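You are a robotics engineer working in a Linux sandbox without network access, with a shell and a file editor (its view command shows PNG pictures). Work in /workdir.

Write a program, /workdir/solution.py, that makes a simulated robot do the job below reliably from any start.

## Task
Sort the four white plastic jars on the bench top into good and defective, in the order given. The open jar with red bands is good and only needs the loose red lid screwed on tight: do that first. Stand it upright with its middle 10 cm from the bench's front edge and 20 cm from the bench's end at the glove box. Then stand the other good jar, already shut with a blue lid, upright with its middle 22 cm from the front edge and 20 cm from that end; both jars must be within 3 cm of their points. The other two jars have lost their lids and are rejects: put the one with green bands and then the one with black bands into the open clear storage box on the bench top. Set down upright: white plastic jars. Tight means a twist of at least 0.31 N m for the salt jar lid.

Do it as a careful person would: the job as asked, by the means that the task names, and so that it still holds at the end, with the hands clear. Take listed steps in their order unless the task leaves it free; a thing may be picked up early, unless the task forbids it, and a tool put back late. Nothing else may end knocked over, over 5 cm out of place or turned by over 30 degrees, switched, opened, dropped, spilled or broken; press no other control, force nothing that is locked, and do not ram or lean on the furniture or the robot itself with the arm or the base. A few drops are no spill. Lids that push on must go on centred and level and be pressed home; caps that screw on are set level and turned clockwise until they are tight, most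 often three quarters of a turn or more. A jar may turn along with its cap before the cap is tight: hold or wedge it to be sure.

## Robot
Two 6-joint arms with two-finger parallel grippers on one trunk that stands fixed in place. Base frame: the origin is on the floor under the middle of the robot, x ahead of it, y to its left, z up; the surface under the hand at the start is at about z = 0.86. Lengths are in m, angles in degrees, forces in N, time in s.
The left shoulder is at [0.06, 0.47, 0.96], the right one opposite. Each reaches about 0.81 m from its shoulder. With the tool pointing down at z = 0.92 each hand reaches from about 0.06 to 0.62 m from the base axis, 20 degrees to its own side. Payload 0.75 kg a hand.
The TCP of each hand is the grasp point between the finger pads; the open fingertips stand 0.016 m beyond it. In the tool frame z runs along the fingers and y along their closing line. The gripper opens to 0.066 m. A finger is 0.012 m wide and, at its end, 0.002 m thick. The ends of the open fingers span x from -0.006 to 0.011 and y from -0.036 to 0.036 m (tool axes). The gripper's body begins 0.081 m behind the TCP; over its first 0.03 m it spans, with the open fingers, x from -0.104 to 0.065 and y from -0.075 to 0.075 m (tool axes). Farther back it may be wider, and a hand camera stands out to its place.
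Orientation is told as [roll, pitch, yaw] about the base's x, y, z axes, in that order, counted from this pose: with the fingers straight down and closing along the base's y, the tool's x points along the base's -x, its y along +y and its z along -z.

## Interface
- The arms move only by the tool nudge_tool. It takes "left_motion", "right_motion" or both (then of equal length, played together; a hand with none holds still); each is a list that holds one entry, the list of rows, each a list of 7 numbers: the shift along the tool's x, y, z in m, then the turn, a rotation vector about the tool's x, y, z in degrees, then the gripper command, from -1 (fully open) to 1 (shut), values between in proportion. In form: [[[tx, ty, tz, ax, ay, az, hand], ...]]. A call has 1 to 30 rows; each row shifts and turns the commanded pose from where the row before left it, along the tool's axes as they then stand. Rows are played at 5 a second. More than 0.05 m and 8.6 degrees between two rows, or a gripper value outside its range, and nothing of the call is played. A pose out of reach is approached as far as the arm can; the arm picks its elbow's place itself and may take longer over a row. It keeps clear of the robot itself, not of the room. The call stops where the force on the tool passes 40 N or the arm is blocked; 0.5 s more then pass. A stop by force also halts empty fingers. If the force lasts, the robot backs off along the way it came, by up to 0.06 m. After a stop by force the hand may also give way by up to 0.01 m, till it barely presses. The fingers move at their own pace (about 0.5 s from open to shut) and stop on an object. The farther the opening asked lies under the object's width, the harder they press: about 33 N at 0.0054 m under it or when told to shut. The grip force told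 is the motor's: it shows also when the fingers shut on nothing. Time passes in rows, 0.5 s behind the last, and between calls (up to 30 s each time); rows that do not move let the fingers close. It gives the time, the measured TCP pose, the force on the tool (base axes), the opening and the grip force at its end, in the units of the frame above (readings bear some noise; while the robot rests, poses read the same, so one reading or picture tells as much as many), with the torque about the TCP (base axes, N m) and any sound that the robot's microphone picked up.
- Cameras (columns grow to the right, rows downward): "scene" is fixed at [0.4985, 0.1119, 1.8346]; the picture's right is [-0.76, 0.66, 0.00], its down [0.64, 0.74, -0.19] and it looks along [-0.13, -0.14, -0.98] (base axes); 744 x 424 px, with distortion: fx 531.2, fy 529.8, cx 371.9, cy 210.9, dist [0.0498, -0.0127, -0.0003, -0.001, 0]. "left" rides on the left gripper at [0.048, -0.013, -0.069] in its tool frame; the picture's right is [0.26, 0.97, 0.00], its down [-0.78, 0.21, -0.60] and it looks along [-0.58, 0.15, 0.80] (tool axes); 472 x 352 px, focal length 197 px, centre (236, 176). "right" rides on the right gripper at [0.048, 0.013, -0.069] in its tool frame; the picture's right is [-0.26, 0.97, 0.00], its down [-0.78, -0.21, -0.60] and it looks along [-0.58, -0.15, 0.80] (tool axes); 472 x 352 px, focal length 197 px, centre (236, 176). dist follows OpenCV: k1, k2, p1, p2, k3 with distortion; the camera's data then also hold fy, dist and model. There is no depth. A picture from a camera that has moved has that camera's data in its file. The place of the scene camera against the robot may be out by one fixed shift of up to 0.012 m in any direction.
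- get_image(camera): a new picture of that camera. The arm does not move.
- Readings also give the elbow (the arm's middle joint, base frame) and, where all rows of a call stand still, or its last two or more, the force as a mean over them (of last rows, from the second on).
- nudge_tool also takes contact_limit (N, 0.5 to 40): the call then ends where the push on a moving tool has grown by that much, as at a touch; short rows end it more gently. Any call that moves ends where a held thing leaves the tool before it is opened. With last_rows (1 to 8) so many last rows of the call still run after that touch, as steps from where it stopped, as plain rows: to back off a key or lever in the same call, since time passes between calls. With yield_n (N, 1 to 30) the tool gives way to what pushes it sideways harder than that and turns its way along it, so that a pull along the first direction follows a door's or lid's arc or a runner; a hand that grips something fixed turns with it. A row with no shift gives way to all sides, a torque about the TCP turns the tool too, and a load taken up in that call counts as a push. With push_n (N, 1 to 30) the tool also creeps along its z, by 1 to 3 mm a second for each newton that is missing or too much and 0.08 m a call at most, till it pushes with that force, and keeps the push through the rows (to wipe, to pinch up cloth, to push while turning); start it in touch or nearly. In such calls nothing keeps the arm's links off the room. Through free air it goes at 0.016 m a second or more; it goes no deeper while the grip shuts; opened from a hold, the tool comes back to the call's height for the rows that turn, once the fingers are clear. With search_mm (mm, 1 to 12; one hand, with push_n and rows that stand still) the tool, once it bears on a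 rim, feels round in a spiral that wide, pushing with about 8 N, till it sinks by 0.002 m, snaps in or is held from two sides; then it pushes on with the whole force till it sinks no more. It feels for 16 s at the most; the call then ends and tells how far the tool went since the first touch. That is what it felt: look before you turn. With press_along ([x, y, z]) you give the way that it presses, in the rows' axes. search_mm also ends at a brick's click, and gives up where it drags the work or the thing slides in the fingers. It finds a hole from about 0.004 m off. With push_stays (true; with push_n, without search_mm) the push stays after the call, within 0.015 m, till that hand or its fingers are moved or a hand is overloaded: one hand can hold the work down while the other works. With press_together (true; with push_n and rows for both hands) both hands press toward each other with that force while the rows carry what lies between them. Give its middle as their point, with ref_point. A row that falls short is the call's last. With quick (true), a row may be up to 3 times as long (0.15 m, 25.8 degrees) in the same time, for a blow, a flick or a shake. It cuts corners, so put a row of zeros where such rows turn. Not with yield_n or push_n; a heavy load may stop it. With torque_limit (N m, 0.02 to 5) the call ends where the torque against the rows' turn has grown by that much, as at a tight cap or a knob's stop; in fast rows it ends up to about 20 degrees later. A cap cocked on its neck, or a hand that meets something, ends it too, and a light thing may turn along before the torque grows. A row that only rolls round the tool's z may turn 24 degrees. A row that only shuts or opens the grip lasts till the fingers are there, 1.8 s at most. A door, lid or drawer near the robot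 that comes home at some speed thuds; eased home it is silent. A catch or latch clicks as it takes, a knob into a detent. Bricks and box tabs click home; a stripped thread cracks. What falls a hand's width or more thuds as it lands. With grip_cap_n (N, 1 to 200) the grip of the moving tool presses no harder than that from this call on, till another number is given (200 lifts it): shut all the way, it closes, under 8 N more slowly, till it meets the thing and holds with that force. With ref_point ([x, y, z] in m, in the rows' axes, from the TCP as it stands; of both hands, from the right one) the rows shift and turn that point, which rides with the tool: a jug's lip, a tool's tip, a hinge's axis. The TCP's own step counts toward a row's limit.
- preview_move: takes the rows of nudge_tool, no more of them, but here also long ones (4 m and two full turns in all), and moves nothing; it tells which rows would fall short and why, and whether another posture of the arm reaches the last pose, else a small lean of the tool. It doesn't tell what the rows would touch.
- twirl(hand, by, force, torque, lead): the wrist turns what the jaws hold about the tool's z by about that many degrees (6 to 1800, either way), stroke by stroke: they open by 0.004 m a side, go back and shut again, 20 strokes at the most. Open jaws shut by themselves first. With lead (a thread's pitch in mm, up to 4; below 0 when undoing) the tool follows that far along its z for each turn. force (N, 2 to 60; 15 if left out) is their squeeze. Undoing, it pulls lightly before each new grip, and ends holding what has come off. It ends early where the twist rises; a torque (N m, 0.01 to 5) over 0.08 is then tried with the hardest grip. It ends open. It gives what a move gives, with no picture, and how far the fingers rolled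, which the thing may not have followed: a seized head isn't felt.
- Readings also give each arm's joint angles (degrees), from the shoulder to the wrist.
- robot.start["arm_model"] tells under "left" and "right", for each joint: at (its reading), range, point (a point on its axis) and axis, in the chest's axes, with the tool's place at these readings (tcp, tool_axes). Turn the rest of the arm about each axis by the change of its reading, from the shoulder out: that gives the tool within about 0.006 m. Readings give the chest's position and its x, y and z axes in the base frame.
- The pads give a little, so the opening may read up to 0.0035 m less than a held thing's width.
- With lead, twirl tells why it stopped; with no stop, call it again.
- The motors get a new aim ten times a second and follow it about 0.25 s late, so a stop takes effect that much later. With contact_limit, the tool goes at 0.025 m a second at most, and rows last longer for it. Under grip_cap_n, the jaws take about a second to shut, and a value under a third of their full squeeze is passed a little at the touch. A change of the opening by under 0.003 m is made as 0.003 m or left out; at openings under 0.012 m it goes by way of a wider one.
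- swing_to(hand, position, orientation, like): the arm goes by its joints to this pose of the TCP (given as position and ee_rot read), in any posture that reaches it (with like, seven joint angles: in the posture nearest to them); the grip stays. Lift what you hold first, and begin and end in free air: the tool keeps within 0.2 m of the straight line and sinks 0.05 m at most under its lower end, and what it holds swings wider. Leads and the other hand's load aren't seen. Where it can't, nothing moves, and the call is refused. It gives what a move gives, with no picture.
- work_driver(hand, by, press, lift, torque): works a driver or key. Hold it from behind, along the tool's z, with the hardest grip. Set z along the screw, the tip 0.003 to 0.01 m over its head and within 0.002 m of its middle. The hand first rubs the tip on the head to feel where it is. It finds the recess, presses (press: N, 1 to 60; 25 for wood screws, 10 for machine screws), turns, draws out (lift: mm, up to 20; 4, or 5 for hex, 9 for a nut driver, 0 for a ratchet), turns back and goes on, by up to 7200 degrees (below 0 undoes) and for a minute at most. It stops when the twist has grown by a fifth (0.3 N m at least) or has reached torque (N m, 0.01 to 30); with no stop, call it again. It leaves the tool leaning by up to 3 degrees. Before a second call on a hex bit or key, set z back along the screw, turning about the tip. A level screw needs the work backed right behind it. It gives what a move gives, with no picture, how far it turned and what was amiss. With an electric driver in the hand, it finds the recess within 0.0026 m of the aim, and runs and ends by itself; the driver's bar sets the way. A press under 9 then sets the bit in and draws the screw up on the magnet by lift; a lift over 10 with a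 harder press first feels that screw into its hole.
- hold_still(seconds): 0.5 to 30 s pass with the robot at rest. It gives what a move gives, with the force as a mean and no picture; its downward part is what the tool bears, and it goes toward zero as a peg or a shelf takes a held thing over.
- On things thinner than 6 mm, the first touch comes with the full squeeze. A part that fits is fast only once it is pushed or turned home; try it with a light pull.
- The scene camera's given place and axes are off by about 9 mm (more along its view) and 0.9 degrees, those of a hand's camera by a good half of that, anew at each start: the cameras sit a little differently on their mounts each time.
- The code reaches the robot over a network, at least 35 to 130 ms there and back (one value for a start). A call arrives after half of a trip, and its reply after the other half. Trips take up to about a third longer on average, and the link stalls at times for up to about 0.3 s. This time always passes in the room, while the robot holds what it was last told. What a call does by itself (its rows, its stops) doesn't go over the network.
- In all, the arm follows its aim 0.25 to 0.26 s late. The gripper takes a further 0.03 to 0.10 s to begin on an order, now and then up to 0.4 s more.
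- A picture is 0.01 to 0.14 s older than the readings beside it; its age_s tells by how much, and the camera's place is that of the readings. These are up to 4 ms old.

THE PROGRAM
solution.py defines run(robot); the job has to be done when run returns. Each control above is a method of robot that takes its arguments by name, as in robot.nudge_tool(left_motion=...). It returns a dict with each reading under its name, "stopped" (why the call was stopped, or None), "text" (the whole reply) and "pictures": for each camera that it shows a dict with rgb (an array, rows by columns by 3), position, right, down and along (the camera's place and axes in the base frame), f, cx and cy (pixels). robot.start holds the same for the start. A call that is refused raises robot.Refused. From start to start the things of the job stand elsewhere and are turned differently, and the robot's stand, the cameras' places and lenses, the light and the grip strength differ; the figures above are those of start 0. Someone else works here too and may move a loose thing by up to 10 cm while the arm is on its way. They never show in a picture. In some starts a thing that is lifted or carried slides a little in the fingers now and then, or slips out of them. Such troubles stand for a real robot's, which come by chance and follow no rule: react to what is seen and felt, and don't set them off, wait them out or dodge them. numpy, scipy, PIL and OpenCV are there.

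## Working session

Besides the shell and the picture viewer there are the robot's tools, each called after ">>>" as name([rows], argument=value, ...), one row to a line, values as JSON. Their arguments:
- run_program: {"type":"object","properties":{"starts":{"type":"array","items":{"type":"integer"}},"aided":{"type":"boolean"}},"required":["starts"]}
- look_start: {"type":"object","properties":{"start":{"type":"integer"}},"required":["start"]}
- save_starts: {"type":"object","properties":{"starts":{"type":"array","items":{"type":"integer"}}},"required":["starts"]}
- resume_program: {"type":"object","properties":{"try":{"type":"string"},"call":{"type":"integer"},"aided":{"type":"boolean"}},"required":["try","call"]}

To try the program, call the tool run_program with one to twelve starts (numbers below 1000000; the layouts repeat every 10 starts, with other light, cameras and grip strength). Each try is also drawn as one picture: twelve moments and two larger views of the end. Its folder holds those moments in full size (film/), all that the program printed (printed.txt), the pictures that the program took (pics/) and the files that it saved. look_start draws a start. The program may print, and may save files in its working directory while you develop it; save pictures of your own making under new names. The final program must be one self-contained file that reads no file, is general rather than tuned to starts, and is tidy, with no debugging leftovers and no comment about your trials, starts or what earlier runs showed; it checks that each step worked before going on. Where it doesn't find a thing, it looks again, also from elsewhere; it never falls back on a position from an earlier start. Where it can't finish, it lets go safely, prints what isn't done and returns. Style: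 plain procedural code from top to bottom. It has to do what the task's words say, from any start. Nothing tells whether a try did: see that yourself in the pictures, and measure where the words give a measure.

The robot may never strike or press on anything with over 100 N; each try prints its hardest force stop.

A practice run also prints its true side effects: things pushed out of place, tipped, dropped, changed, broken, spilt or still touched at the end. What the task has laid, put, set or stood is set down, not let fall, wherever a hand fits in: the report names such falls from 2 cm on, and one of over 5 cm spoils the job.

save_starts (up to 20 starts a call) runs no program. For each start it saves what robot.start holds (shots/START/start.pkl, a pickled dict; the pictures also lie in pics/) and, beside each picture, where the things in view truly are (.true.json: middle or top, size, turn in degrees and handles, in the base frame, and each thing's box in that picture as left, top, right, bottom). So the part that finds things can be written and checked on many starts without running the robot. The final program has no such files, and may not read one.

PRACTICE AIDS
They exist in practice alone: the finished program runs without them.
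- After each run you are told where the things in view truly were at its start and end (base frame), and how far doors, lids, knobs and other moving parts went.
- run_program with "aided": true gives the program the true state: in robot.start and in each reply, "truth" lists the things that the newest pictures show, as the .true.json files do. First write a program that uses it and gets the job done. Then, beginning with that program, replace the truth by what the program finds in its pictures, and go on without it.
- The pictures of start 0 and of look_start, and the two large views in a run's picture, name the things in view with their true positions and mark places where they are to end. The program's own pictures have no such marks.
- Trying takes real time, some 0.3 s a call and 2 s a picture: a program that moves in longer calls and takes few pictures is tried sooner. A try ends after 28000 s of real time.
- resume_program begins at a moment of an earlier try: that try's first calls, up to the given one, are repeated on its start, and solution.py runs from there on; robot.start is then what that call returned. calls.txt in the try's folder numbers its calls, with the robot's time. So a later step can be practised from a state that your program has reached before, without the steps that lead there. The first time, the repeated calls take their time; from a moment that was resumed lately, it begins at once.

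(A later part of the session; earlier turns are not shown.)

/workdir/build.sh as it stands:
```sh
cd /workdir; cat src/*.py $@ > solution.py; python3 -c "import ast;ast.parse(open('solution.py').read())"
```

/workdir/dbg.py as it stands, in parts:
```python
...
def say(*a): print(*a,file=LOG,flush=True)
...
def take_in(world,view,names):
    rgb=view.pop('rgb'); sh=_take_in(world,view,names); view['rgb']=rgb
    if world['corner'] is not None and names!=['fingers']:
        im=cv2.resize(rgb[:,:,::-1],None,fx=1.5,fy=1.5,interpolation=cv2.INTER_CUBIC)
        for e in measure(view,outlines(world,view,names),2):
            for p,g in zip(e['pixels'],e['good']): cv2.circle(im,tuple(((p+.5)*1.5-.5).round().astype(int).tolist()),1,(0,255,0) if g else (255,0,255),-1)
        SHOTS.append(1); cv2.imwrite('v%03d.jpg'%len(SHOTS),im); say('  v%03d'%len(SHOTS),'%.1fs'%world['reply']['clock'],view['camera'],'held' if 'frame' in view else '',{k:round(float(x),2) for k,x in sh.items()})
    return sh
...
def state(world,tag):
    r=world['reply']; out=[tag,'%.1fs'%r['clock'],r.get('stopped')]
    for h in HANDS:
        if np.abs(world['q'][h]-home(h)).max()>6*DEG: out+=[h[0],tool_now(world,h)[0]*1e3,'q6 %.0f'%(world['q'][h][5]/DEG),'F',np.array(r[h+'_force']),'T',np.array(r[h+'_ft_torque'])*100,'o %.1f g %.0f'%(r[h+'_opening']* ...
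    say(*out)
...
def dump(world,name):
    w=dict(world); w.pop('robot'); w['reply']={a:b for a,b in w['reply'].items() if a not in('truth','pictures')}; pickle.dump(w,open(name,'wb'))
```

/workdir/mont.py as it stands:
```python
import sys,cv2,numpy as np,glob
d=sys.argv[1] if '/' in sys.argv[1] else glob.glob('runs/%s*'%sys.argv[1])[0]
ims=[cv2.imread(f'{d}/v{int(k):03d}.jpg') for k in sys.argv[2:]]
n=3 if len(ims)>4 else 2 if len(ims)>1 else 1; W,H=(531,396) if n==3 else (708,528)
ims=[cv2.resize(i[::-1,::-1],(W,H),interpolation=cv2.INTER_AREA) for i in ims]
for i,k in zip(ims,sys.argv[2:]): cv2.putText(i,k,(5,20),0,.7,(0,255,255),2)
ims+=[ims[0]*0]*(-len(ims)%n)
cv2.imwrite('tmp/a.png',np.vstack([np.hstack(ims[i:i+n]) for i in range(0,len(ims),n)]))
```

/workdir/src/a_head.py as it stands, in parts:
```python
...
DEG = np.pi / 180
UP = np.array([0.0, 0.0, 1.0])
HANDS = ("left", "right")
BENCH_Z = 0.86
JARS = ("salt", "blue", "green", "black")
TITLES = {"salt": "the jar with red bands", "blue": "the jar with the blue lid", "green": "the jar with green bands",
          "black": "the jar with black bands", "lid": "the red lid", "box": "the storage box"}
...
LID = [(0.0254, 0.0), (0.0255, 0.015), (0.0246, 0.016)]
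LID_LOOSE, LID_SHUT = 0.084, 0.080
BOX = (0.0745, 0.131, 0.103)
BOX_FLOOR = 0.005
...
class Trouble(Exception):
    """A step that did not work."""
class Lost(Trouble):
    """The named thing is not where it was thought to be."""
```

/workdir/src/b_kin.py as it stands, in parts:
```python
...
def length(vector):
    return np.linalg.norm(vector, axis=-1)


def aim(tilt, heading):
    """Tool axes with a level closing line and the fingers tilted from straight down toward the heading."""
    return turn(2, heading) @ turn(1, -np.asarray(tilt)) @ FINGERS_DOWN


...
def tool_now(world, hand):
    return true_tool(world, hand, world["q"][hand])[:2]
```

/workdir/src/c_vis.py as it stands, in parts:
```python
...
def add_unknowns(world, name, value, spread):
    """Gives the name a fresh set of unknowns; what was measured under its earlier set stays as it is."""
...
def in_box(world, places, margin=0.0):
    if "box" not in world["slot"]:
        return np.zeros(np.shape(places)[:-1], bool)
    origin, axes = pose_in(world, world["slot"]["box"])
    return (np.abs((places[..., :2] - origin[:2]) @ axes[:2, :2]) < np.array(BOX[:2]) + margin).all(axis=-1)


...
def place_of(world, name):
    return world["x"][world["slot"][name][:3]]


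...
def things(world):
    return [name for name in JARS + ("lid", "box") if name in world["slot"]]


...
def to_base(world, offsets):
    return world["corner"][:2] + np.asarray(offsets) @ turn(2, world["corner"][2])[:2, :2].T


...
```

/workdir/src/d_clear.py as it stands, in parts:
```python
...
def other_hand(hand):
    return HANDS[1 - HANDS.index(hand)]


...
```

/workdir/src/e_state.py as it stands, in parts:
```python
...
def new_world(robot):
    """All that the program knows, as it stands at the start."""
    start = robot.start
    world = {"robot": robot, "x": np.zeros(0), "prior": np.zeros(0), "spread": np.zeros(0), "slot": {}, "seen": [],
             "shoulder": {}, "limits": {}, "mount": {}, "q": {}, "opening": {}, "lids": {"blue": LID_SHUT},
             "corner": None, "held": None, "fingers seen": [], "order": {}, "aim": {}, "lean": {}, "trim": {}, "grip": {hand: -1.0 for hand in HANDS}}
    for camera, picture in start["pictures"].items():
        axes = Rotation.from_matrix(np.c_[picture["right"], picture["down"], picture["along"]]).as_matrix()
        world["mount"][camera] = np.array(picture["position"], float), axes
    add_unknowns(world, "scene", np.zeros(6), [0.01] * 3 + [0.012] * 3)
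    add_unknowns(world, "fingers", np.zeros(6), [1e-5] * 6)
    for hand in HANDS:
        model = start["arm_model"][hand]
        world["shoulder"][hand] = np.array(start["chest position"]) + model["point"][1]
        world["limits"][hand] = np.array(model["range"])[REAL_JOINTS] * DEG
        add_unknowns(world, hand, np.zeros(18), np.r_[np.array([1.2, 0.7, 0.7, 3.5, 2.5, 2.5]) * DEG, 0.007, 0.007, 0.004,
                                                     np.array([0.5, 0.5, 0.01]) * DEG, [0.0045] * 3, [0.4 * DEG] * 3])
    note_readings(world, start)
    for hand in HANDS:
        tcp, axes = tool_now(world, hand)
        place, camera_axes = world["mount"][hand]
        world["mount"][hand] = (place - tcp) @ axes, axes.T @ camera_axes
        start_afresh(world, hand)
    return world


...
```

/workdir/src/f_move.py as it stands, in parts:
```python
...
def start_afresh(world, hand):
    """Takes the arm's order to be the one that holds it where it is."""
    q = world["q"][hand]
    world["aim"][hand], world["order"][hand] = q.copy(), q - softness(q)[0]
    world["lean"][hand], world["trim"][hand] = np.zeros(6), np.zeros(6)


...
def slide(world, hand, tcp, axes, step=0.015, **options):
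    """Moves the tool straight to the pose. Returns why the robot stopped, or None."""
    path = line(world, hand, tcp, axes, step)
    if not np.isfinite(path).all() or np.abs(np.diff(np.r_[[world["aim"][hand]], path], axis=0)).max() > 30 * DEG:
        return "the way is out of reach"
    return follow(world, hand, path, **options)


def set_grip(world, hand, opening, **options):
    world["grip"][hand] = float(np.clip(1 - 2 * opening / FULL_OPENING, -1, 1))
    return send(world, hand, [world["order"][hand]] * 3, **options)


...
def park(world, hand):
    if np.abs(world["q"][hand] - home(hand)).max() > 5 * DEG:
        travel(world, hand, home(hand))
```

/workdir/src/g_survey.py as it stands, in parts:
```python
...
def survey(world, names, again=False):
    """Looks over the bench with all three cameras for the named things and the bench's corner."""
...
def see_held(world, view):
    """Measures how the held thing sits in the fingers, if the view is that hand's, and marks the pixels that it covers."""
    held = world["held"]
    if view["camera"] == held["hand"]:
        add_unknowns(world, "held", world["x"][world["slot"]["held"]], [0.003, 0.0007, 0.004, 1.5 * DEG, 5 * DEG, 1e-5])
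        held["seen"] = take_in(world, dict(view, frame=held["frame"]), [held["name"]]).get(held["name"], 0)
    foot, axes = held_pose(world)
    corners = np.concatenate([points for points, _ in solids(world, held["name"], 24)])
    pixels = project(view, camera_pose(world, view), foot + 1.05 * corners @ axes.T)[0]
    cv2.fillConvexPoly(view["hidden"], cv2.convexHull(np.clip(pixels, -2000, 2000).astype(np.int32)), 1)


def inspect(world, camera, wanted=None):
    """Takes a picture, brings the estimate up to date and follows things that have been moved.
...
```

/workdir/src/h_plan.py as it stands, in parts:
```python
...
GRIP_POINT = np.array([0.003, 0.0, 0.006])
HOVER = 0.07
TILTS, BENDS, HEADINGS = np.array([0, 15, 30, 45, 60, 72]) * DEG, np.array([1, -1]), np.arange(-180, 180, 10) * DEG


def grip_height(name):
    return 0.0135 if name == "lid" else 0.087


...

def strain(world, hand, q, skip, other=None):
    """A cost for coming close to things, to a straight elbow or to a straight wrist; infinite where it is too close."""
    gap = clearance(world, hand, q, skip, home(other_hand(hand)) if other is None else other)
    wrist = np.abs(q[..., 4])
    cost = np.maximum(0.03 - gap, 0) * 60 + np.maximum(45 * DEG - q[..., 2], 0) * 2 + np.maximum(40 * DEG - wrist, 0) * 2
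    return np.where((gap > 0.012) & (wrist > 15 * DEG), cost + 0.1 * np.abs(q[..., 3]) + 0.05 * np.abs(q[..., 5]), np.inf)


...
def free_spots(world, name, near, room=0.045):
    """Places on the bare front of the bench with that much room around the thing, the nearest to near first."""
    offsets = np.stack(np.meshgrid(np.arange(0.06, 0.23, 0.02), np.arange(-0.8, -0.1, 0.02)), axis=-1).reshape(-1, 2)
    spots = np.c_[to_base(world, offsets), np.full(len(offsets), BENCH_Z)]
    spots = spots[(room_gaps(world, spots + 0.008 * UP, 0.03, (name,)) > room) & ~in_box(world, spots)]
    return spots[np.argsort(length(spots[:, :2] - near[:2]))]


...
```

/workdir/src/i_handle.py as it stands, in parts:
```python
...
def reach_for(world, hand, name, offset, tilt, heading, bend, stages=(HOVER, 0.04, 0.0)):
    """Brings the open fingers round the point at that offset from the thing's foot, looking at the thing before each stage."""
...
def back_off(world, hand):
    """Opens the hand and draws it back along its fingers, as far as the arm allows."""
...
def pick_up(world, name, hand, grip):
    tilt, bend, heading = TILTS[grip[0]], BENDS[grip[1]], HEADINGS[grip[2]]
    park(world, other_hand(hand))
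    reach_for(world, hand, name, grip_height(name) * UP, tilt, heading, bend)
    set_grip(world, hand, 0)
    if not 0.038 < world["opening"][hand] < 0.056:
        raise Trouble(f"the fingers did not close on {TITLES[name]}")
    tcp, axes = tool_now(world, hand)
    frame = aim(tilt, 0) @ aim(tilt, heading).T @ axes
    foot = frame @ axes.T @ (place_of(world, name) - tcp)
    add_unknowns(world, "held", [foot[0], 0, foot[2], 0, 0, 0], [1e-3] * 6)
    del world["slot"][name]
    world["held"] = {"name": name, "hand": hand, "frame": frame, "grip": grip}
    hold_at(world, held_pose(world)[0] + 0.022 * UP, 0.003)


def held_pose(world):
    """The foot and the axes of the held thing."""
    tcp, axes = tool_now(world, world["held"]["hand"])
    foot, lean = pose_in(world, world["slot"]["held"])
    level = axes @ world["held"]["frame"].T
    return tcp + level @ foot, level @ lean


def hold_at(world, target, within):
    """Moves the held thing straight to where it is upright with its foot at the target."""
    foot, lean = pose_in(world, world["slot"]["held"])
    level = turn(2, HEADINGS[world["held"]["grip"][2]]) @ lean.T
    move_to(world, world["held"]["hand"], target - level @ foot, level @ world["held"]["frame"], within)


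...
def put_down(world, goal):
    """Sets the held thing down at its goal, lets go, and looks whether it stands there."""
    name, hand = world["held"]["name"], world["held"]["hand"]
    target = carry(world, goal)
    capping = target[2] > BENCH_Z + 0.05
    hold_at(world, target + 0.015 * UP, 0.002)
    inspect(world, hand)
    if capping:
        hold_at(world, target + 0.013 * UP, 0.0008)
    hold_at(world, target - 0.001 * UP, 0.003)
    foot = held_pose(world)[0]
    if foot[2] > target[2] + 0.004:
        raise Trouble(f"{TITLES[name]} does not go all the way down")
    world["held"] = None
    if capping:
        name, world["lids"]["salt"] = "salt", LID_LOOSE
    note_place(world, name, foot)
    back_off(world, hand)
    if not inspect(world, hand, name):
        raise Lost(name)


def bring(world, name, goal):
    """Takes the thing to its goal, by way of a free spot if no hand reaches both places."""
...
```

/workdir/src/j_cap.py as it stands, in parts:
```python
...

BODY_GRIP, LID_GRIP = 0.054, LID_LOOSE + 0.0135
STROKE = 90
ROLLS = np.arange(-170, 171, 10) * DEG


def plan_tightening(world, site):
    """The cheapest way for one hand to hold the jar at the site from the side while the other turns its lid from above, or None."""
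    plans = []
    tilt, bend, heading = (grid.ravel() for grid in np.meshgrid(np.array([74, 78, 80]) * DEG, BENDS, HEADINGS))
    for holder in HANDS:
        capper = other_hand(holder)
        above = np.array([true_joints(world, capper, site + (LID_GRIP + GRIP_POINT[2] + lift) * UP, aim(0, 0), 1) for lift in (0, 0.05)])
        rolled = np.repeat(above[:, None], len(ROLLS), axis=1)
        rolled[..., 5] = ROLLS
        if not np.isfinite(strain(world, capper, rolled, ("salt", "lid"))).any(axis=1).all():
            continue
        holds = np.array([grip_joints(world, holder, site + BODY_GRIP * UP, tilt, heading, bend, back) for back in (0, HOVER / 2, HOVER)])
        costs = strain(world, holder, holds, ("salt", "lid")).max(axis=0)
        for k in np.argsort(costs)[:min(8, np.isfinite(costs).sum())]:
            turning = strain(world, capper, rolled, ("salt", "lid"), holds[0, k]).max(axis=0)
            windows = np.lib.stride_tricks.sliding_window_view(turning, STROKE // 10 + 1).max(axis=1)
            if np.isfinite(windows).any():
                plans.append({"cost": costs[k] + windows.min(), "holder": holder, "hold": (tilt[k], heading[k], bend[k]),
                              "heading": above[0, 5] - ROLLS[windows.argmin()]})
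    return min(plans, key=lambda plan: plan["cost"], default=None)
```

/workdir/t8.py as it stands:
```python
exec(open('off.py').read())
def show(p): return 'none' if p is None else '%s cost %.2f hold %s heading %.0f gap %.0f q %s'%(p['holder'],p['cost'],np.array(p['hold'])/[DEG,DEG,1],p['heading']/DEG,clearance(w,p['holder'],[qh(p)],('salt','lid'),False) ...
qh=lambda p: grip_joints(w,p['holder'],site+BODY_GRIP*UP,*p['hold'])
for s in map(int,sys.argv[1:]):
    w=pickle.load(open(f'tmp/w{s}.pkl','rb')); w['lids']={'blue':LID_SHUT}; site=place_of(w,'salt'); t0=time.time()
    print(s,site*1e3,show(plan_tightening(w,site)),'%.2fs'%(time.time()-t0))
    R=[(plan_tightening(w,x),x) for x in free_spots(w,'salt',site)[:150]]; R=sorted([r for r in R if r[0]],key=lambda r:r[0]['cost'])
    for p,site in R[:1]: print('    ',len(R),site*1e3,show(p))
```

```bash
cd /workdir && python3 - <<'E'
s=open('src/a_head.py').read()
s=s.replace("LID_LOOSE, LID_SHUT = 0.084, 0.080\n","LID_LOOSE, LID_SHUT = 0.083, 0.080\n")
open('src/a_head.py','w').write(s)
s=open('src/h_plan.py').read()
s=s.replace("skip, other=None):","skip, other=None, least=0.012):").replace("(gap > 0.012)","(gap > least)")
s=s.replace('''def grip_height(name):
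    return 0.0135 if name == "lid" else 0.087
''','''def grip_height(world, name):
    """Jars are taken by the neck or the lid, but by the body while the lid lies loose on them."""
    return LID_GRIP if name == "lid" else BODY_GRIP if world["lids"].get(name) == LID_LOOSE else NECK_GRIP
''').replace("grip_height(name)","grip_height(world, name)")
s=s.replace("HOVER = 0.07\n","LID_GRIP, BODY_GRIP, NECK_GRIP = 0.0135, 0.054, 0.087\nHOVER = 0.07\n")
open('src/h_plan.py','w').write(s)
s=open('src/i_handle.py').read()
s=s.replace("grip_height(name)","grip_height(world, name)").replace('0.038 < world["opening"][hand] < 0.056','0.038 < world["opening"][hand] < 0.063')
s=s.replace('''    hold_at(world, target + 0.015 * UP, 0.002)
    inspect(world, hand)
    if capping:
        hold_at(world, target + 0.013 * UP, 0.0008)
''','''    hold_at(world, target + 0.014 * UP, 0.001 if capping else 0.002)
    if not capping:
        inspect(world, hand)
''')
open('src/i_handle.py','w').write(s)
s=open('src/g_survey.py').read()
s=s.replace('''        add_unknowns(world, "held", world["x"][world["slot"]["held"]], [0.003, 0.0007, 0.004, 1.5 * DEG, 5 * DEG, 1e-5])
''','''        before = world["slot"]["held"]
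        add_unknowns(world, "held", world["x"][before], [0.003, 0.0007, 0.004, 1.5 * DEG, 5 * DEG, 1e-5])
''').replace('''.get(held["name"], 0)
''','''.get(held["name"], 0)
        if held["seen"] < 0.65:
            world["slot"]["held"] = before
''')
open('src/g_survey.py','w').write(s)
s=open('src/e_state.py').read()
s=s.replace('"held": None,','"held": None, "screwed": 0.0,')
open('src/e_state.py','w').write(s)
s=open('src/j_cap.py').read()
s=s.replace("BODY_GRIP, LID_GRIP = 0.054, LID_LOOSE + 0.0135\nSTROKE = 90\n","STROKE = 90\nPITCH = 0.004\n").replace("(LID_GRIP + GRIP_POINT[2] + lift)","(LID_LOOSE + LID_GRIP + GRIP_POINT[2] + lift)").replace("np.array([74, 78, 80])","np.array([76, 78])").replace("holds[0, k]).max(axis=0)","holds[0, k], 0.008).max(axis=0)")
s+='''def make_room(world):
    """Returns a plan for tightening the lid, after moving the jar if both hands can't work on it where it stands."""
    place = place_of(world, "salt")
    plan = plan_tightening(world, place)
    if plan is None:
        sites = [(plan_tightening(world, site), site) for site in free_spots(world, "salt", place)[:200]]
        sites = [(plan["cost"] + 4 * length(site - place), site) for plan, site in sites if plan]
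        if sites:
            bring(world, "salt", min(sites, key=lambda entry: entry[0])[1])
            plan = plan_tightening(world, place_of(world, "salt"))
    if plan is None:
        raise Trouble("both hands can't get at the jar with red bands")
    return plan


def play(world, hand, rows, **options):
    """Plays rows that are given as (push along the fingers, roll in degrees, gripper command)."""
    motion = [[0, 0, push, 0, 0, roll, grip] for push, roll, grip in rows]
    return call(world, "nudge_tool", **{hand + "_motion": [motion]}, **options)


def screw(world, hand):
    """Turns the lid clockwise, stroke by stroke, until the wrist has felt it tight several times. Returns whether it has."""
    first, felt = world["q"][hand][5], 0
    for _ in range(9):
        play(world, hand, [(0, 0, 1)] * 3 + [(0.0015, 0, 1)])
        if not 0.044 < world["opening"][hand] < 0.055:
            raise Trouble("the fingers did not close on the red lid")
        snug = play(world, hand, [(PITCH * 3 / 360, 3, 1)] * (STROKE // 3), torque_limit=0.2)["stopped"]
        while snug and felt < 6 and world["q"][hand][5] - first < (STROKE + 6) * DEG:
            twist = play(world, hand, [(0, 1.5, 1)])[hand + "_ft_torque"][2]
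            felt += (twist > 0.4) + 2 * (twist > 0.55)
        rolled = (world["q"][hand][5] - first) / DEG
        world["screwed"] += rolled
        if felt >= 6:
            return True
        play(world, hand, [(-0.0015, 0, -1), (0, 0, -1), (0, 0, -1)] + [(0, -rolled / 5, -1)] * 5)
    return False


def tighten(world, plan):
    """One hand holds the jar by its body while the other screws the lid tight."""
    holder, capper = plan["holder"], other_hand(plan["holder"])
    park(world, capper)
    reach_for(world, holder, "salt", BODY_GRIP * UP, *plan["hold"], stages=(HOVER, 0.045, 0.015, 0))
    set_grip(world, holder, 0)
    if not 0.054 < world["opening"][holder] < 0.063:
        raise Trouble("the fingers did not close on the jar with red bands")
    on_axis = aim(0, plan["heading"]) @ [0.002, 0, 0]
    reach_for(world, capper, "salt", (LID_LOOSE + LID_GRIP) * UP + on_axis, 0, plan["heading"], 1, stages=(0.05, 0.03, 0))
    tight = screw(world, capper)
    start_afresh(world, capper)
    if not tight or world["screwed"] < 150:
        raise Trouble("the red lid is cocked" if tight else "the red lid does not take")
    world["lids"]["salt"] = LID_SHUT
    back_off(world, capper)
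    park(world, capper)
    back_off(world, holder)
    if not inspect(world, holder, "salt"):
        raise Lost("salt")


'''
open('src/j_cap.py','w').write(s)
E
cat > src/k_job.py <<'E'
# ---------------------------------------------------------------- the job

def cap(world):
    if "salt" not in world["lids"]:
        make_room(world)
        bring(world, "lid", "mouth")
    if world["lids"]["salt"] == LID_LOOSE:
        tighten(world, make_room(world))


def stand(world, name, from_front):
    goal = np.r_[to_base(world, (from_front, -0.20)), BENCH_Z]
    if length(place_of(world, name) - goal) > 0.012:
        bring(world, name, goal)
    if length(place_of(world, name) - goal) > 0.012:
        raise Trouble(f"{TITLES[name]} is off its point")


def reject(world, name):
    if not in_box(world, place_of(world, name)):
        bring(world, name, "box")
    if not in_box(world, place_of(world, name)):
        raise Trouble(f"{TITLES[name]} is not in the box")


def missing(world):
    return [name for name in JARS + ("box",) + ("lid",) * ("salt" not in world["lids"]) if name not in things(world)]


def find_everything(world):
    """Looks for all that has no known place. Until it is tight, the red lid may be on its jar or off it."""
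    if missing(world) or world["corner"] is None:
        survey(world, missing(world))
    if {"salt", "lid"} & set(missing(world)) and world["lids"].get("salt") != LID_SHUT:
        if world["lids"].pop("salt", None) is None:
            world["lids"]["salt"] = LID_LOOSE
        for name in ("salt", "lid"):
            world["slot"].pop(name, None)
        survey(world, missing(world))
    if world["corner"] is None:
        raise Trouble("the bench's corner is not to be seen")
    if missing(world):
        raise Lost(missing(world)[0])


def free_hands(world):
    """Sets down what is held, opens both hands and parks them, the higher hand first."""
    held = world["held"]
    if held and world["opening"][held["hand"]] > 0.03:
        for spot in free_spots(world, held["name"], held_pose(world)[0], 0.03)[:60:10]:
            try:
                put_down(world, spot)
            except Trouble:
                pass
            if not world["held"] or world["opening"][held["hand"]] < 0.03:
                break
        else:
            tcp, axes = tool_now(world, held["hand"])
            slide(world, held["hand"], tcp + (BENCH_Z - held_pose(world)[0][2]) * UP, axes, contact_limit=15)
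    world["held"] = None
    for hand in sorted(HANDS, key=lambda hand: -tool_now(world, hand)[0][2]):
        if world["grip"][hand] > -1 or tool_now(world, hand)[0][2] < BENCH_Z + 0.13:
            back_off(world, hand)
        try:
            park(world, hand)
        except Trouble as trouble:
            print(f"Could not park: {trouble}.")


def persist(world, step, *arguments):
    """Tries a step up to five times, with free hands and a fresh look after each failure. Returns whether it worked."""
    for _ in range(5):
        try:
            find_everything(world)
            step(world, *arguments)
            return True
        except Lost as lost:
            print(f"Lost sight of {TITLES[lost.args[0]]}.")
            free_hands(world)
            world["slot"].pop(lost.args[0], None)
        except (Trouble, world["robot"].Refused) as trouble:
            print(f"Trouble: {trouble}.")
            free_hands(world)
            inspect(world, "scene")
    return False


def run(robot):
    world = new_world(robot)
    steps = [("screwing the red lid on tight", cap),
             ("standing the jar with red bands on its point", stand, "salt", 0.10),
             ("standing the jar with the blue lid on its point", stand, "blue", 0.22),
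             ("putting the jar with green bands into the box", reject, "green"),
             ("putting the jar with black bands into the box", reject, "black")]
    for _ in range(2):
        for number, (_, step, *arguments) in enumerate(steps):
            if not persist(world, step, *arguments):
                print("Not done: " + "; ".join(entry[0] for entry in steps[number:]) + ".")
                return
        free_hands(world)
        inspect(world, "scene")
    print("Done.")
E
python3 - <<'E'
s=open('/workdir/dbg.py').read()
s=s.replace("    if world['corner'] is not None and names!=['fingers']:","    if world['corner'] is not None and names!=['fingers'] and (len(names)>1 or 'frame' in view or world['reply']['clock']>45):")
s+='''
def traced(f):
    def g(world,*a,**k):
        say('>',f.__name__,'%.1fs'%world['reply']['clock'],[x*1e3 if isinstance(x,np.ndarray) else x for x in a if not isinstance(x,(dict,list))] if f.__name__!='pick_up' else (a[0],a[1],round(TILTS[a[2][0]]/DEG),BENDS[a[2][1]],round(HEADINGS[a[2][2]]/DEG)))
        try: return f(world,*a,**k)
        except Exception as e: state(world,'!! '+f.__name__+' '+repr(e)); raise
    return g
for n in 'pick_up put_down tighten survey free_hands back_off'.split(): globals()[n]=traced(globals()[n])
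_discover=discover
def discover(world,views,name,least,near=None):
    r=_discover(world,views,name,least,near)
    if near is not None: say('   discover',name,r,'least %.2f'%least,near[:2]*1e3,place_of(world,name)[:2]*1e3)
    return r
_play=play
def play(world,hand,rows,**k):
    r=_play(world,hand,rows,**k); say('    play',len(rows),'q6 %.0f z %.1f Tz %.2f open %.1f'%(world['q'][hand][5]/DEG,tool_now(world,hand)[0][2]*1e3,r[hand+'_ft_torque'][2],r[hand+'_opening']*1e3),(r['stopped'] or '')[:60]); return r
_call=call
def call(world,control,**k):
    r=_call(world,control,**k)
    if r['stopped'] and 'torque grew' not in r['stopped']: state(world,'STOP '+control)
    for l in r['text'].split('\\n'):
        if 'sound' in l or 'heard' in l: say('   SOUND',l)
    return r
_run=run
def run(robot):
    global new_world
    keep=[]; _nw=new_world
    def new_world(r): keep.append(_nw(r)); return keep[0]
    try: _run(robot)
    finally: say('END',{n:place_of(keep[0],n)*1e3 for n in things(keep[0])},'screwed %.0f'%keep[0]['screwed']); dump(keep[0],'end.pkl')
'''
open('/workdir/dbg.py','w').write(s)
E
bash build.sh dbg.py; python3 t8.py 0 1 2 3 4 15 6 7 8 9 | grep -v "^ " | cut -c1-100
```

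```text
0 [ 407.2  102.0  860.0] right cost 2.22 hold [76.0 30.0 -1.0] heading -95 gap 19 q [ 71.3  46.6  75
1 [ 316.1   94.7  860.0] right cost 2.09 hold [76.0 50.0 -1.0] heading 97 gap 19 q [ 73.8  33.5 101.
2 [ 376.3    6.9  860.0] none 0.00s
3 [ 390.5  127.6  860.0] right cost 2.12 hold [76.0 30.0 -1.0] heading -96 gap 21 q [ 73.9  48.0  72
4 [ 346.9   48.4  860.0] right cost 1.97 hold [76.0 40.0 -1.0] heading -84 gap 22 q [ 70.6  31.9 104
15 [ 396.0  101.0  860.0] right cost 1.94 hold [76.0 30.0 -1.0] heading 83 gap 21 q [ 69.8  43.0  82
6 [460.8 -27.4 860.0] none 0.00s
7 [ 430.1  188.4  860.0] right cost 2.11 hold [ 76.0  30.0   1.0] heading 82 gap 25 q [ 69.5  65.5  
8 [ 424.7  195.7  860.0] right cost 2.41 hold [76.0 40.0 -1.0] heading 91 gap 21 q [ 69.6  61.0  46.
9 [ 344.3  125.1  860.0] right cost 1.84 hold [76.0 30.0 -1.0] heading 79 gap 24 q [ 76.6  45.3  77.
```

>>> run_program(starts=[9])

```text
start 9: the program ran to its end; ended at 526 s after 440 calls; force stops 0; side effects: none; picture: runs/011_start9/film.png
truly, at the start (base frame, m): salt jar middle [0.344, 0.125, 0.906], turned 82.0 degrees; front strip of the bench top [0.37, -0.5, 0.86], turned -90.0 degrees; alumina jar middle [0.522, 0.091, 0.906], turned -101.0 degrees; zirconia jar middle [0.519, -0.036, 0.906], turned 43.0 degrees; top storage box middle [0.367, -0.199, 0.911], turned -80.0 degrees; carbon black jar middle [0.35, -0.029, 0.906], turned -8.0 degrees; salt jar lid middle [0.29, 0.044, 0.868], turned -90.0 degrees; alumina jar lid middle [0.522, 0.091, 0.948], turned -101.0 degrees; airlock door clamp middle [0.643, 0.195, 1.1], turned to -0.0 degrees (shut 0.0, open 90.0); sponge middle [0.56, 0.224, 0.876]; argon refill valve middle [0.633, 0.347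, 1.025], turned to -0.0 degrees (shut 0.0, open 90.0); marker pen middle [0.55, 0.384, 0.869], turned -82.0 degrees; box lamp button middle [0.657, 0.347, 0.925], slid to -0.0 (shut 0.0, open 0.002)
truly, at the end (base frame, m): salt jar middle [0.332, 0.347, 0.906], turned 79.0 degrees; front strip of the bench top [0.37, -0.5, 0.86], turned -90.0 degrees; alumina jar middle [0.452, 0.348, 0.906], turned -111.0 degrees; zirconia jar middle [0.32, -0.193, 0.91], turned 118.0 degrees; top storage box middle [0.367, -0.199, 0.911], turned -80.0 degrees; carbon black jar middle [0.411, -0.193, 0.91], turned -8.0 degrees; salt jar lid middle [0.332, 0.347, 0.949], turned 8.0 degrees; alumina jar lid middle [0.452, 0.348, 0.948], turned -111.0 degrees
truly, parts that move: airlock door clamp turns from 0 (shut) to 90 (open) degrees: -0 at the start, -0 to -0 on the way, -0 at the end; argon refill valve turns from 0 (shut) to 90 (open) degrees: -0 at the start, -0 to -0 on the way, -0 at the end; box lamp button slides from 0 (shut) to 2 (open) mm: -0 at the start, -0 to -0 on the way, -0 at the end; vacuum valve turns from 0 (shut) to 90 (open) degrees: -0 at the start, -0 to -0 on the way, -0 at the end; vacuum pump button slides from 0 (shut) to 2 (open) mm: -0 at the start, -0 to -0 on the way, -0 at the end; balance tare button slides from 0 (shut) to 2 (open) mm: -0 at the start, -0 to -0 on the way, -0 at the end; airlock door turns from 0 (shut) to 100 (open) degrees: 0 at the start, 0 to 0 on the way, 0 at the end; balance left door slides from 0 (shut) to 150 (open) mm: 0 at the start, 0 to 0 on the way, 0 at the end
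Lost sight of the jar with black bands.
Lost sight of the jar with black bands.
Lost sight of the jar with black bands.
Lost sight of the jar with black bands.
Lost sight of the jar with black bands.
Not done: putting the jar with black bands into the box.
```

```bash
cd /workdir; d=$(ls -d runs/* | tail -1); echo $d; grep -v settle $d/dbg.txt | cut -c1-200
```

```text
runs/011_start9
> survey 0.0s []
> pick_up 35.9s ('lid', 'left', 0, np.int64(1), -80)
  v001 45.9s left  {'salt': 0.47, 'blue': 1.0, 'black': 0.76, 'lid': 0.99, 'box': 0.87}
   discover salt False least 1.27 [ 343.7  125.1] [ 343.7  125.1]
  v002 50.1s left  {'black': 0.69, 'lid': 1.0, 'box': 0.9}
> put_down 54.5s ['mouth']
  v003 54.5s scene  {'salt': 0.81, 'blue': 0.84, 'green': 0.73, 'black': 0.57, 'box': 0.88}
  v004 54.5s left held {'lid': 0.99}
   held lid 0.99 [ -3.0   0.1 -19.7   0.6  -1.5  -0.0] open 49.6
  v005 54.5s left  {'black': 0.8}
  v006 59.5s scene  {'blue': 0.84, 'green': 0.71, 'black': 0.4, 'box': 0.86}
   discover black True least 0.97 [349.5 -29.5] [350.5 -27.0]
  v007 59.5s scene  {'black': 0.57}
  v008 59.5s left held {'lid': 0.91}
   held lid 0.91 [ -3.1   0.2 -19.5   0.5   0.1  -0.0] open 49.6
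  v009 59.5s left  {'salt': 0.77, 'blue': 0.87, 'green': 0.97, 'black': 0.7, 'box': 0.87}
> back_off 66.0s ['left']
  v010 69.1s left  {'salt': 0.89, 'blue': 0.96, 'green': 1.0, 'black': 0.82, 'box': 1.0}
> tighten 69.1s []
  v011 78.2s right  {'salt': 0.7, 'blue': 0.77, 'green': 0.54}
  v012 85.0s right  {'salt': 0.74, 'blue': 0.69, 'green': 0.28}
   discover green False least 1.04 [519.1 -36.1] [519.1 -36.1]
  v013 93.2s right  {'salt': 0.78, 'blue': 0.56, 'green': 0.26}
   discover green False least 0.95 [519.1 -36.1] [519.1 -36.1]
  v014 101.8s left  {'salt': 0.86, 'blue': 0.61}
  v015 104.3s left  {'salt': 0.71, 'blue': 0.65}
    play 4 q6 -129 z 961.3 Tz 0.08 open 49.6 
    play 30 q6 -40 z 960.6 Tz 0.13 open 49.6 
    play 8 q6 -129 z 959.0 Tz -0.03 open 65.7 
    play 4 q6 -129 z 959.0 Tz 0.01 open 48.4 
    play 30 q6 -40 z 958.2 Tz 0.05 open 48.4 
    play 8 q6 -128 z 957.9 Tz -0.04 open 65.4 
    play 4 q6 -129 z 957.9 Tz 0.06 open 49.6 
    play 30 q6 -57 z 957.2 Tz -0.06 open 49.6 stopped in row 25 (left hand): the torque grew by the amount
    play 1 q6 -57 z 957.3 Tz 0.18 open 49.6 
    play 1 q6 -55 z 957.4 Tz 0.33 open 49.6 
    play 1 q6 -54 z 957.4 Tz 0.37 open 49.6 
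    play 1 q6 -53 z 957.5 Tz 0.39 open 49.6 
    play 1 q6 -52 z 957.5 Tz 0.47 open 49.6 
    play 1 q6 -50 z 957.5 Tz 0.46 open 49.6 
    play 1 q6 -49 z 957.5 Tz 0.45 open 49.6 
    play 1 q6 -47 z 957.5 Tz 0.50 open 49.6 
    play 1 q6 -46 z 957.4 Tz 0.56 open 49.6 
> back_off 146.8s ['left']
> back_off 153.6s ['right']
  v016 156.8s right  {'salt': 0.79, 'blue': 0.76, 'green': 0.49}
   discover green False least 1.12 [519.0 -36.2] [519.0 -36.2]
> pick_up 156.8s ('salt', 'left', 0, np.int64(1), -40)
  v017 166.3s left  {'salt': 1.0, 'blue': 0.86, 'green': 0.98, 'box': 0.96}
  v018 167.9s left  {'salt': 1.0, 'blue': 0.88, 'green': 0.96}
> put_down 172.2s [array([ 330.0,  348.0,  860.0])]
  v019 172.2s scene  {'blue': 0.88, 'green': 0.73, 'black': 0.57, 'box': 0.88}
  v020 172.2s left held {'salt': 0.97}
   held salt 0.97 [ -4.2   0.0 -92.6  -0.2   0.1  -0.0] open 49.0
  v021 172.2s left  {'blue': 0.84, 'green': 0.9}
  v022 178.3s scene  {'blue': 0.84, 'green': 0.71, 'black': 0.57, 'box': 0.88}
  v023 178.3s left held {'salt': 1.0}
   held salt 1.00 [ -4.2   0.0 -92.7  -0.2   0.2  -0.0] open 49.0
  v024 178.3s left  {'blue': 0.96}
  v025 179.8s left held {'salt': 0.98}
   held salt 0.98 [ -4.2   0.0 -92.7  -0.2   0.2  -0.0] open 49.0
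  v026 179.8s left  {'blue': 0.92}
> back_off 181.1s ['left']
  v027 184.2s left  {'salt': 1.0, 'blue': 0.96}
> pick_up 184.2s ('blue', 'left', 15, np.int64(1), -10)
  v028 188.7s left  {'blue': 0.86, 'green': 0.98}
  v029 196.5s left  {'blue': 0.87, 'green': 0.97}
> put_down 209.1s [array([ 450.0,  348.0,  860.0])]
  v030 209.1s scene  {'salt': 0.91, 'green': 0.7, 'black': 0.57, 'box': 0.89}
  v031 209.1s left held {'blue': 0.84}
   held blue 0.84 [ -1.2  -0.1 -89.2   0.3  -1.0   0.0] open 49.6
  v032 209.1s left  {'green': 0.76}
  v033 216.3s scene  {'salt': 0.93, 'green': 0.7, 'black': 0.57, 'box': 0.89}
  v034 216.3s left held {'blue': 0.89}
   held blue 0.89 [ -1.3  -0.1 -88.9   0.3  -1.0   0.0] open 49.6
  v035 216.3s left  {}
  v036 217.7s left held {'blue': 0.86}
   held blue 0.86 [ -1.3  -0.1 -89.0   0.3  -1.0   0.0] open 49.6
  v037 217.7s left  {}
> back_off 219.1s ['left']
  v038 222.2s left  {'blue': 0.88}
> pick_up 222.2s ('green', 'right', 30, np.int64(1), 40)
  v039 228.8s right  {'blue': 1.0, 'green': 0.93}
  v040 231.4s right  {'green': 0.92}
> put_down 236.7s ['box']
  v041 236.7s scene  {'salt': 0.94, 'blue': 0.95, 'black': 0.55, 'box': 0.78}
  v042 236.7s right held {'green': 0.88}
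   held green 0.88 [ -0.1   0.5 -94.3   0.4  -0.4   0.0] open 44.0
  v043 236.7s right  {}
  v044 244.3s scene  {'salt': 0.94, 'blue': 0.95, 'black': 0.5, 'box': 0.76}
   discover black True least 0.76 [349.9 -29.6] [349.5 -27.0]
  v045 244.3s scene  {'black': 0.15}
  v046 244.3s right held {'green': 0.61}
   held green 0.61 [ -0.2   0.5 -94.3   0.4  -0.3   0.0] open 44.0
  v047 244.3s right  {'box': 1.0}
  v048 248.7s right held {'green': 0.22}
   held green 0.22 [ -0.1   0.5 -94.3   0.4  -0.3   0.0] open 44.0
  v049 248.7s right  {'salt': 0.87}
> back_off 250.1s ['right']
  v050 253.3s right  {'salt': 1.0, 'blue': 1.0, 'green': 0.53, 'black': 0.85, 'box': 1.0}
> pick_up 253.3s ('black', 'right', 0, np.int64(1), -50)
  v051 259.2s right  {'green': 0.21, 'black': 0.85, 'box': 0.91}
   discover green False least 0.60 [ 320.5 -194.3] [ 320.5 -194.3]
  v052 262.4s right  {'green': 0.09, 'black': 0.88, 'box': 0.71}
   discover green False least 0.60 [ 320.6 -194.3] [ 320.6 -194.3]
> put_down 268.0s ['box']
  v053 268.0s scene  {'salt': 0.94, 'blue': 0.95, 'box': 0.92}
  v054 268.0s right held {'black': 0.78}
   held black 0.78 [ -3.2  -0.3 -94.5  -0.2   0.8   0.0] open 43.4
  v055 268.0s right  {'box': 0.72}
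  v056 273.8s scene  {'salt': 0.94, 'blue': 0.95, 'box': 0.74}
  v057 273.8s right held {'black': 0.65}
   held black 0.65 [ -3.3  -0.3 -94.3  -0.2   0.7   0.0] open 43.4
  v058 273.8s right  {'green': 0.04, 'box': 0.9}
   discover green False least 0.60 [ 320.6 -194.5] [ 320.6 -194.5]
  v059 278.3s right held {'black': 0.13}
   held black 0.13 [ -3.3  -0.3 -94.3  -0.2   0.7   0.0] open 43.4
  v060 278.3s right  {'green': 0.05}
   discover green False least 0.60 [ 320.6 -194.5] [ 320.6 -194.5]
> back_off 280.0s ['right']
  v061 283.1s right  {'green': 0.11, 'black': 0.49, 'box': 0.91}
   discover green False least 0.60 [ 320.6 -194.5] [ 320.6 -194.5]
   discover black False least 0.60 [ 411.5 -192.9] [ 411.5 -192.9]
!! put_down Lost('black') 283.1s None r [ 411.4 -194.0 1025.7] q6 87 F [ 1.7  0.3 -7.9] T [ 15.0 -26.0   0.0] o 66.0 g 0
> free_hands 283.1s []
> survey 285.7s []
  v062 285.7s scene  {'salt': 0.94, 'blue': 0.95, 'box': 0.88}
  v063 288.4s left  {'salt': 0.88, 'green': 0.14, 'box': 0.77}
  v064 290.4s left  {'blue': 1.0, 'box': 1.0}
  v065 292.3s left  {'blue': 0.91, 'box': 1.0}
  v066 295.9s left  {'salt': 0.95, 'blue': 0.93}
  v067 300.5s right  {'green': 0.26, 'box': 0.89}
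  v068 302.6s right  {'salt': 0.98, 'blue': 1.0, 'box': 1.0}
  v069 306.0s right  {'blue': 0.94, 'green': 0.2, 'box': 0.78}
  v070 309.6s right  {'salt': 1.0, 'blue': 1.0, 'green': 0.32, 'box': 0.89}
  v071 311.4s right  {'black': 0.11}
  v072 311.4s right  {}
  v073 311.4s right  {'black': 0.12}
  v074 311.4s right  {'black': 0.28}
  v075 311.4s left  {'black': 0.46}
  v076 311.4s left  {}
  v077 311.4s left  {}
  v078 311.4s left  {}
  v079 311.4s scene  {'black': 0.17}
> survey 311.4s [True]
  v080 311.4s scene  {'salt': 0.94, 'blue': 0.95, 'box': 0.86}
  v081 317.4s left  {'salt': 0.81, 'blue': 0.97, 'green': 0.32, 'box': 1.0}
  v082 319.0s left  {'blue': 0.97, 'box': 0.83}
  v083 320.8s left  {'blue': 0.87, 'green': 0.14, 'box': 0.65}
  v084 324.1s left  {'blue': 0.92, 'green': 0.2, 'box': 1.0}
  v085 327.8s left  {'salt': 0.95, 'blue': 0.97}
  v086 329.6s left  {'salt': 0.94, 'blue': 0.96}
  v087 334.8s right  {'salt': 1.0, 'blue': 1.0, 'box': 0.99}
  v088 336.2s right  {'salt': 0.98, 'blue': 1.0, 'green': 0.5, 'box': 0.98}
  v089 338.0s right  {'salt': 0.98, 'blue': 0.93}
  v090 339.9s right  {'salt': 1.0, 'blue': 1.0, 'green': 0.3, 'box': 0.95}
  v091 341.8s right  {}
  v092 341.8s right  {}
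  v093 341.8s right  {}
  v094 341.8s right  {}
  v095 341.8s left  {}
  v096 341.8s left  {}
  v097 341.8s left  {'black': 0.28}
  v098 341.8s left  {}
  v099 341.8s left  {'black': 0.44}
  v100 341.8s left  {'black': 0.38}
  v101 341.8s scene  {'black': 0.21}
> free_hands 341.8s []
> survey 341.8s []
  v102 341.8s scene  {'salt': 0.94, 'blue': 0.95, 'box': 0.86}
  v103 348.8s left  {'salt': 0.94, 'green': 0.14, 'box': 0.77}
  v104 350.9s left  {'blue': 1.0, 'box': 1.0}
  v105 352.9s left  {'blue': 0.92, 'box': 1.0}
  v106 356.4s left  {'salt': 0.98, 'blue': 0.97}
  v107 361.2s right  {'green': 0.2, 'box': 0.92}
  v108 363.2s right  {'salt': 1.0, 'blue': 1.0, 'box': 1.0}
  v109 366.7s right  {'blue': 1.0, 'green': 0.23, 'box': 0.76}
  v110 370.3s right  {'salt': 1.0, 'blue': 1.0, 'green': 0.27, 'box': 0.97}
  v111 372.2s right  {'black': 0.14}
  v112 372.2s right  {}
  v113 372.2s right  {'black': 0.12}
  v114 372.2s right  {'black': 0.28}
  v115 372.2s left  {'black': 0.29}
  v116 372.2s left  {}
  v117 372.2s left  {}
  v118 372.2s left  {}
  v119 372.2s scene  {'black': 0.17}
> survey 372.2s [True]
  v120 372.2s scene  {'salt': 0.94, 'blue': 0.95, 'box': 0.86}
  v121 378.5s left  {'salt': 0.86, 'blue': 0.92, 'green': 0.16, 'box': 0.99}
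  v122 380.1s left  {'blue': 0.94, 'box': 0.83}
  v123 381.9s left  {'blue': 0.9, 'green': 0.15, 'box': 0.75}
  v124 385.2s left  {'blue': 1.0, 'green': 0.22, 'box': 1.0}
  v125 389.0s left  {'salt': 0.96, 'blue': 0.97}
  v126 390.7s left  {'salt': 0.91, 'blue': 0.96}
  v127 395.9s right  {'salt': 1.0, 'blue': 1.0, 'box': 0.99}
  v128 397.4s right  {'salt': 0.98, 'blue': 0.98, 'green': 0.52, 'box': 1.0}
  v129 399.0s right  {'salt': 0.98, 'blue': 0.95}
  v130 400.9s right  {'salt': 1.0, 'blue': 1.0, 'green': 0.19, 'box': 0.93}
  v131 402.9s right  {}
  v132 402.9s right  {}
  v133 402.9s right  {}
  v134 402.9s right  {}
  v135 402.9s left  {}
  v136 402.9s left  {}
  v137 402.9s left  {'black': 0.36}
  v138 402.9s left  {}
  v139 402.9s left  {'black': 0.41}
  v140 402.9s left  {'black': 0.38}
  v141 402.9s scene  {'black': 0.09}
> free_hands 402.9s []
> survey 402.9s []
  v142 402.9s scene  {'salt': 0.94, 'blue': 0.95, 'box': 0.87}
  v143 409.8s left  {'salt': 0.99, 'green': 0.04, 'box': 0.73}
  v144 411.9s left  {'blue': 1.0, 'box': 1.0}
  v145 413.8s left  {'blue': 0.98, 'box': 1.0}
  v146 417.3s left  {'salt': 0.95, 'blue': 0.97}
  v147 421.9s right  {'green': 0.3, 'box': 0.87}
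  v148 424.1s right  {'salt': 0.98, 'blue': 0.98, 'box': 1.0}
  v149 427.7s right  {'blue': 1.0, 'green': 0.27, 'box': 0.71}
  v150 431.2s right  {'salt': 1.0, 'blue': 1.0, 'green': 0.08, 'box': 0.96}
  v151 433.1s right  {'black': 0.21}
  v152 433.1s right  {}
  v153 433.1s right  {'black': 0.17}
  v154 433.1s right  {'black': 0.31}
  v155 433.1s left  {'black': 0.26}
  v156 433.1s left  {}
  v157 433.1s left  {}
  v158 433.1s left  {}
  v159 433.1s scene  {'black': 0.14}
> survey 433.1s [True]
  v160 433.1s scene  {'salt': 0.94, 'blue': 0.95, 'box': 0.87}
  v161 439.3s left  {'salt': 0.83, 'blue': 0.97, 'green': 0.12, 'box': 0.98}
  v162 440.9s left  {'blue': 0.97, 'box': 0.84}
  v163 442.8s left  {'blue': 0.87, 'green': 0.12, 'box': 0.75}
  v164 446.2s left  {'blue': 1.0, 'green': 0.15, 'box': 1.0}
  v165 450.0s left  {'salt': 0.96, 'blue': 0.97}
  v166 451.8s left  {'salt': 0.91, 'blue': 0.96}
  v167 457.0s right  {'salt': 1.0, 'blue': 0.97, 'green': 0.29, 'box': 0.99}
  v168 458.6s right  {'salt': 0.98, 'blue': 0.98, 'green': 0.65, 'box': 1.0}
  v169 460.3s right  {'salt': 1.0, 'blue': 0.95}
  v170 462.2s right  {'salt': 1.0, 'blue': 1.0, 'green': 0.09, 'box': 0.98}
  v171 464.2s right  {}
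  v172 464.2s right  {}
  v173 464.2s right  {}
  v174 464.2s right  {}
  v175 464.2s left  {}
  v176 464.2s left  {}
  v177 464.2s left  {'black': 0.28}
  v178 464.2s left  {}
  v179 464.2s left  {'black': 0.41}
  v180 464.2s left  {'black': 0.28}
  v181 464.2s scene  {'black': 0.13}
> free_hands 464.2s []
> survey 464.2s []
  v182 464.2s scene  {'salt': 0.94, 'blue': 0.95, 'box': 0.86}
  v183 471.1s left  {'salt': 0.97, 'green': 0.1, 'box': 0.73}
  v184 473.3s left  {'blue': 1.0, 'box': 1.0}
  v185 475.1s left  {'blue': 0.96, 'box': 1.0}
  v186 478.6s left  {'salt': 0.96, 'blue': 0.93}
  v187 483.3s right  {'green': 0.25, 'box': 0.9}
  v188 485.4s right  {'salt': 0.98, 'blue': 1.0, 'box': 1.0}
  v189 488.9s right  {'blue': 1.0, 'green': 0.29, 'box': 0.75}
  v190 492.4s right  {'salt': 1.0, 'blue': 1.0, 'green': 0.07, 'box': 0.96}
  v191 494.3s right  {'black': 0.14}
  v192 494.3s right  {}
  v193 494.3s right  {'black': 0.2}
  v194 494.3s right  {'black': 0.2}
  v195 494.3s left  {'black': 0.15}
  v196 494.3s left  {}
  v197 494.3s left  {}
  v198 494.3s left  {}
  v199 494.3s scene  {'black': 0.09}
> survey 494.3s [True]
  v200 494.3s scene  {'salt': 0.94, 'blue': 0.95, 'box': 0.89}
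  v201 500.6s left  {'salt': 0.89, 'blue': 0.94, 'green': 0.17, 'box': 1.0}
  v202 502.2s left  {'blue': 0.97, 'box': 0.83}
  v203 504.1s left  {'blue': 0.87, 'green': 0.09, 'box': 0.71}
  v204 507.5s left  {'blue': 1.0, 'green': 0.2, 'box': 1.0}
  v205 511.3s left  {'salt': 0.96, 'blue': 1.0}
  v206 513.1s left  {'salt': 0.93, 'blue': 0.98}
  v207 518.3s right  {'salt': 1.0, 'blue': 0.97, 'green': 0.26, 'box': 0.99}
  v208 519.8s right  {'salt': 0.98, 'blue': 0.98, 'green': 0.67, 'box': 1.0}
  v209 521.5s right  {'salt': 0.98, 'blue': 0.95}
  v210 523.4s right  {'salt': 1.0, 'blue': 1.0, 'green': 0.09, 'box': 1.0}
  v211 525.4s right  {}
  v212 525.4s right  {}
  v213 525.4s right  {}
  v214 525.4s right  {}
  v215 525.4s left  {}
  v216 525.4s left  {}
  v217 525.4s left  {'black': 0.32}
  v218 525.4s left  {}
  v219 525.4s left  {'black': 0.41}
  v220 525.4s left  {'black': 0.28}
  v221 525.4s scene  {'black': 0.07}
> free_hands 525.4s []
END {'salt': array([ 331.8,  347.2,  860.0]), 'blue': array([ 451.4,  347.8,  860.0]), 'green': array([ 318.9, -195.4,  865.0]), 'box': array([ 367.1, -199.7,  860.0])} screwed 263
```

```bash
cd /workdir
python3 mont.py 011 46 48 50 52 57 59 61 62 168
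```

```text
(no output)
```

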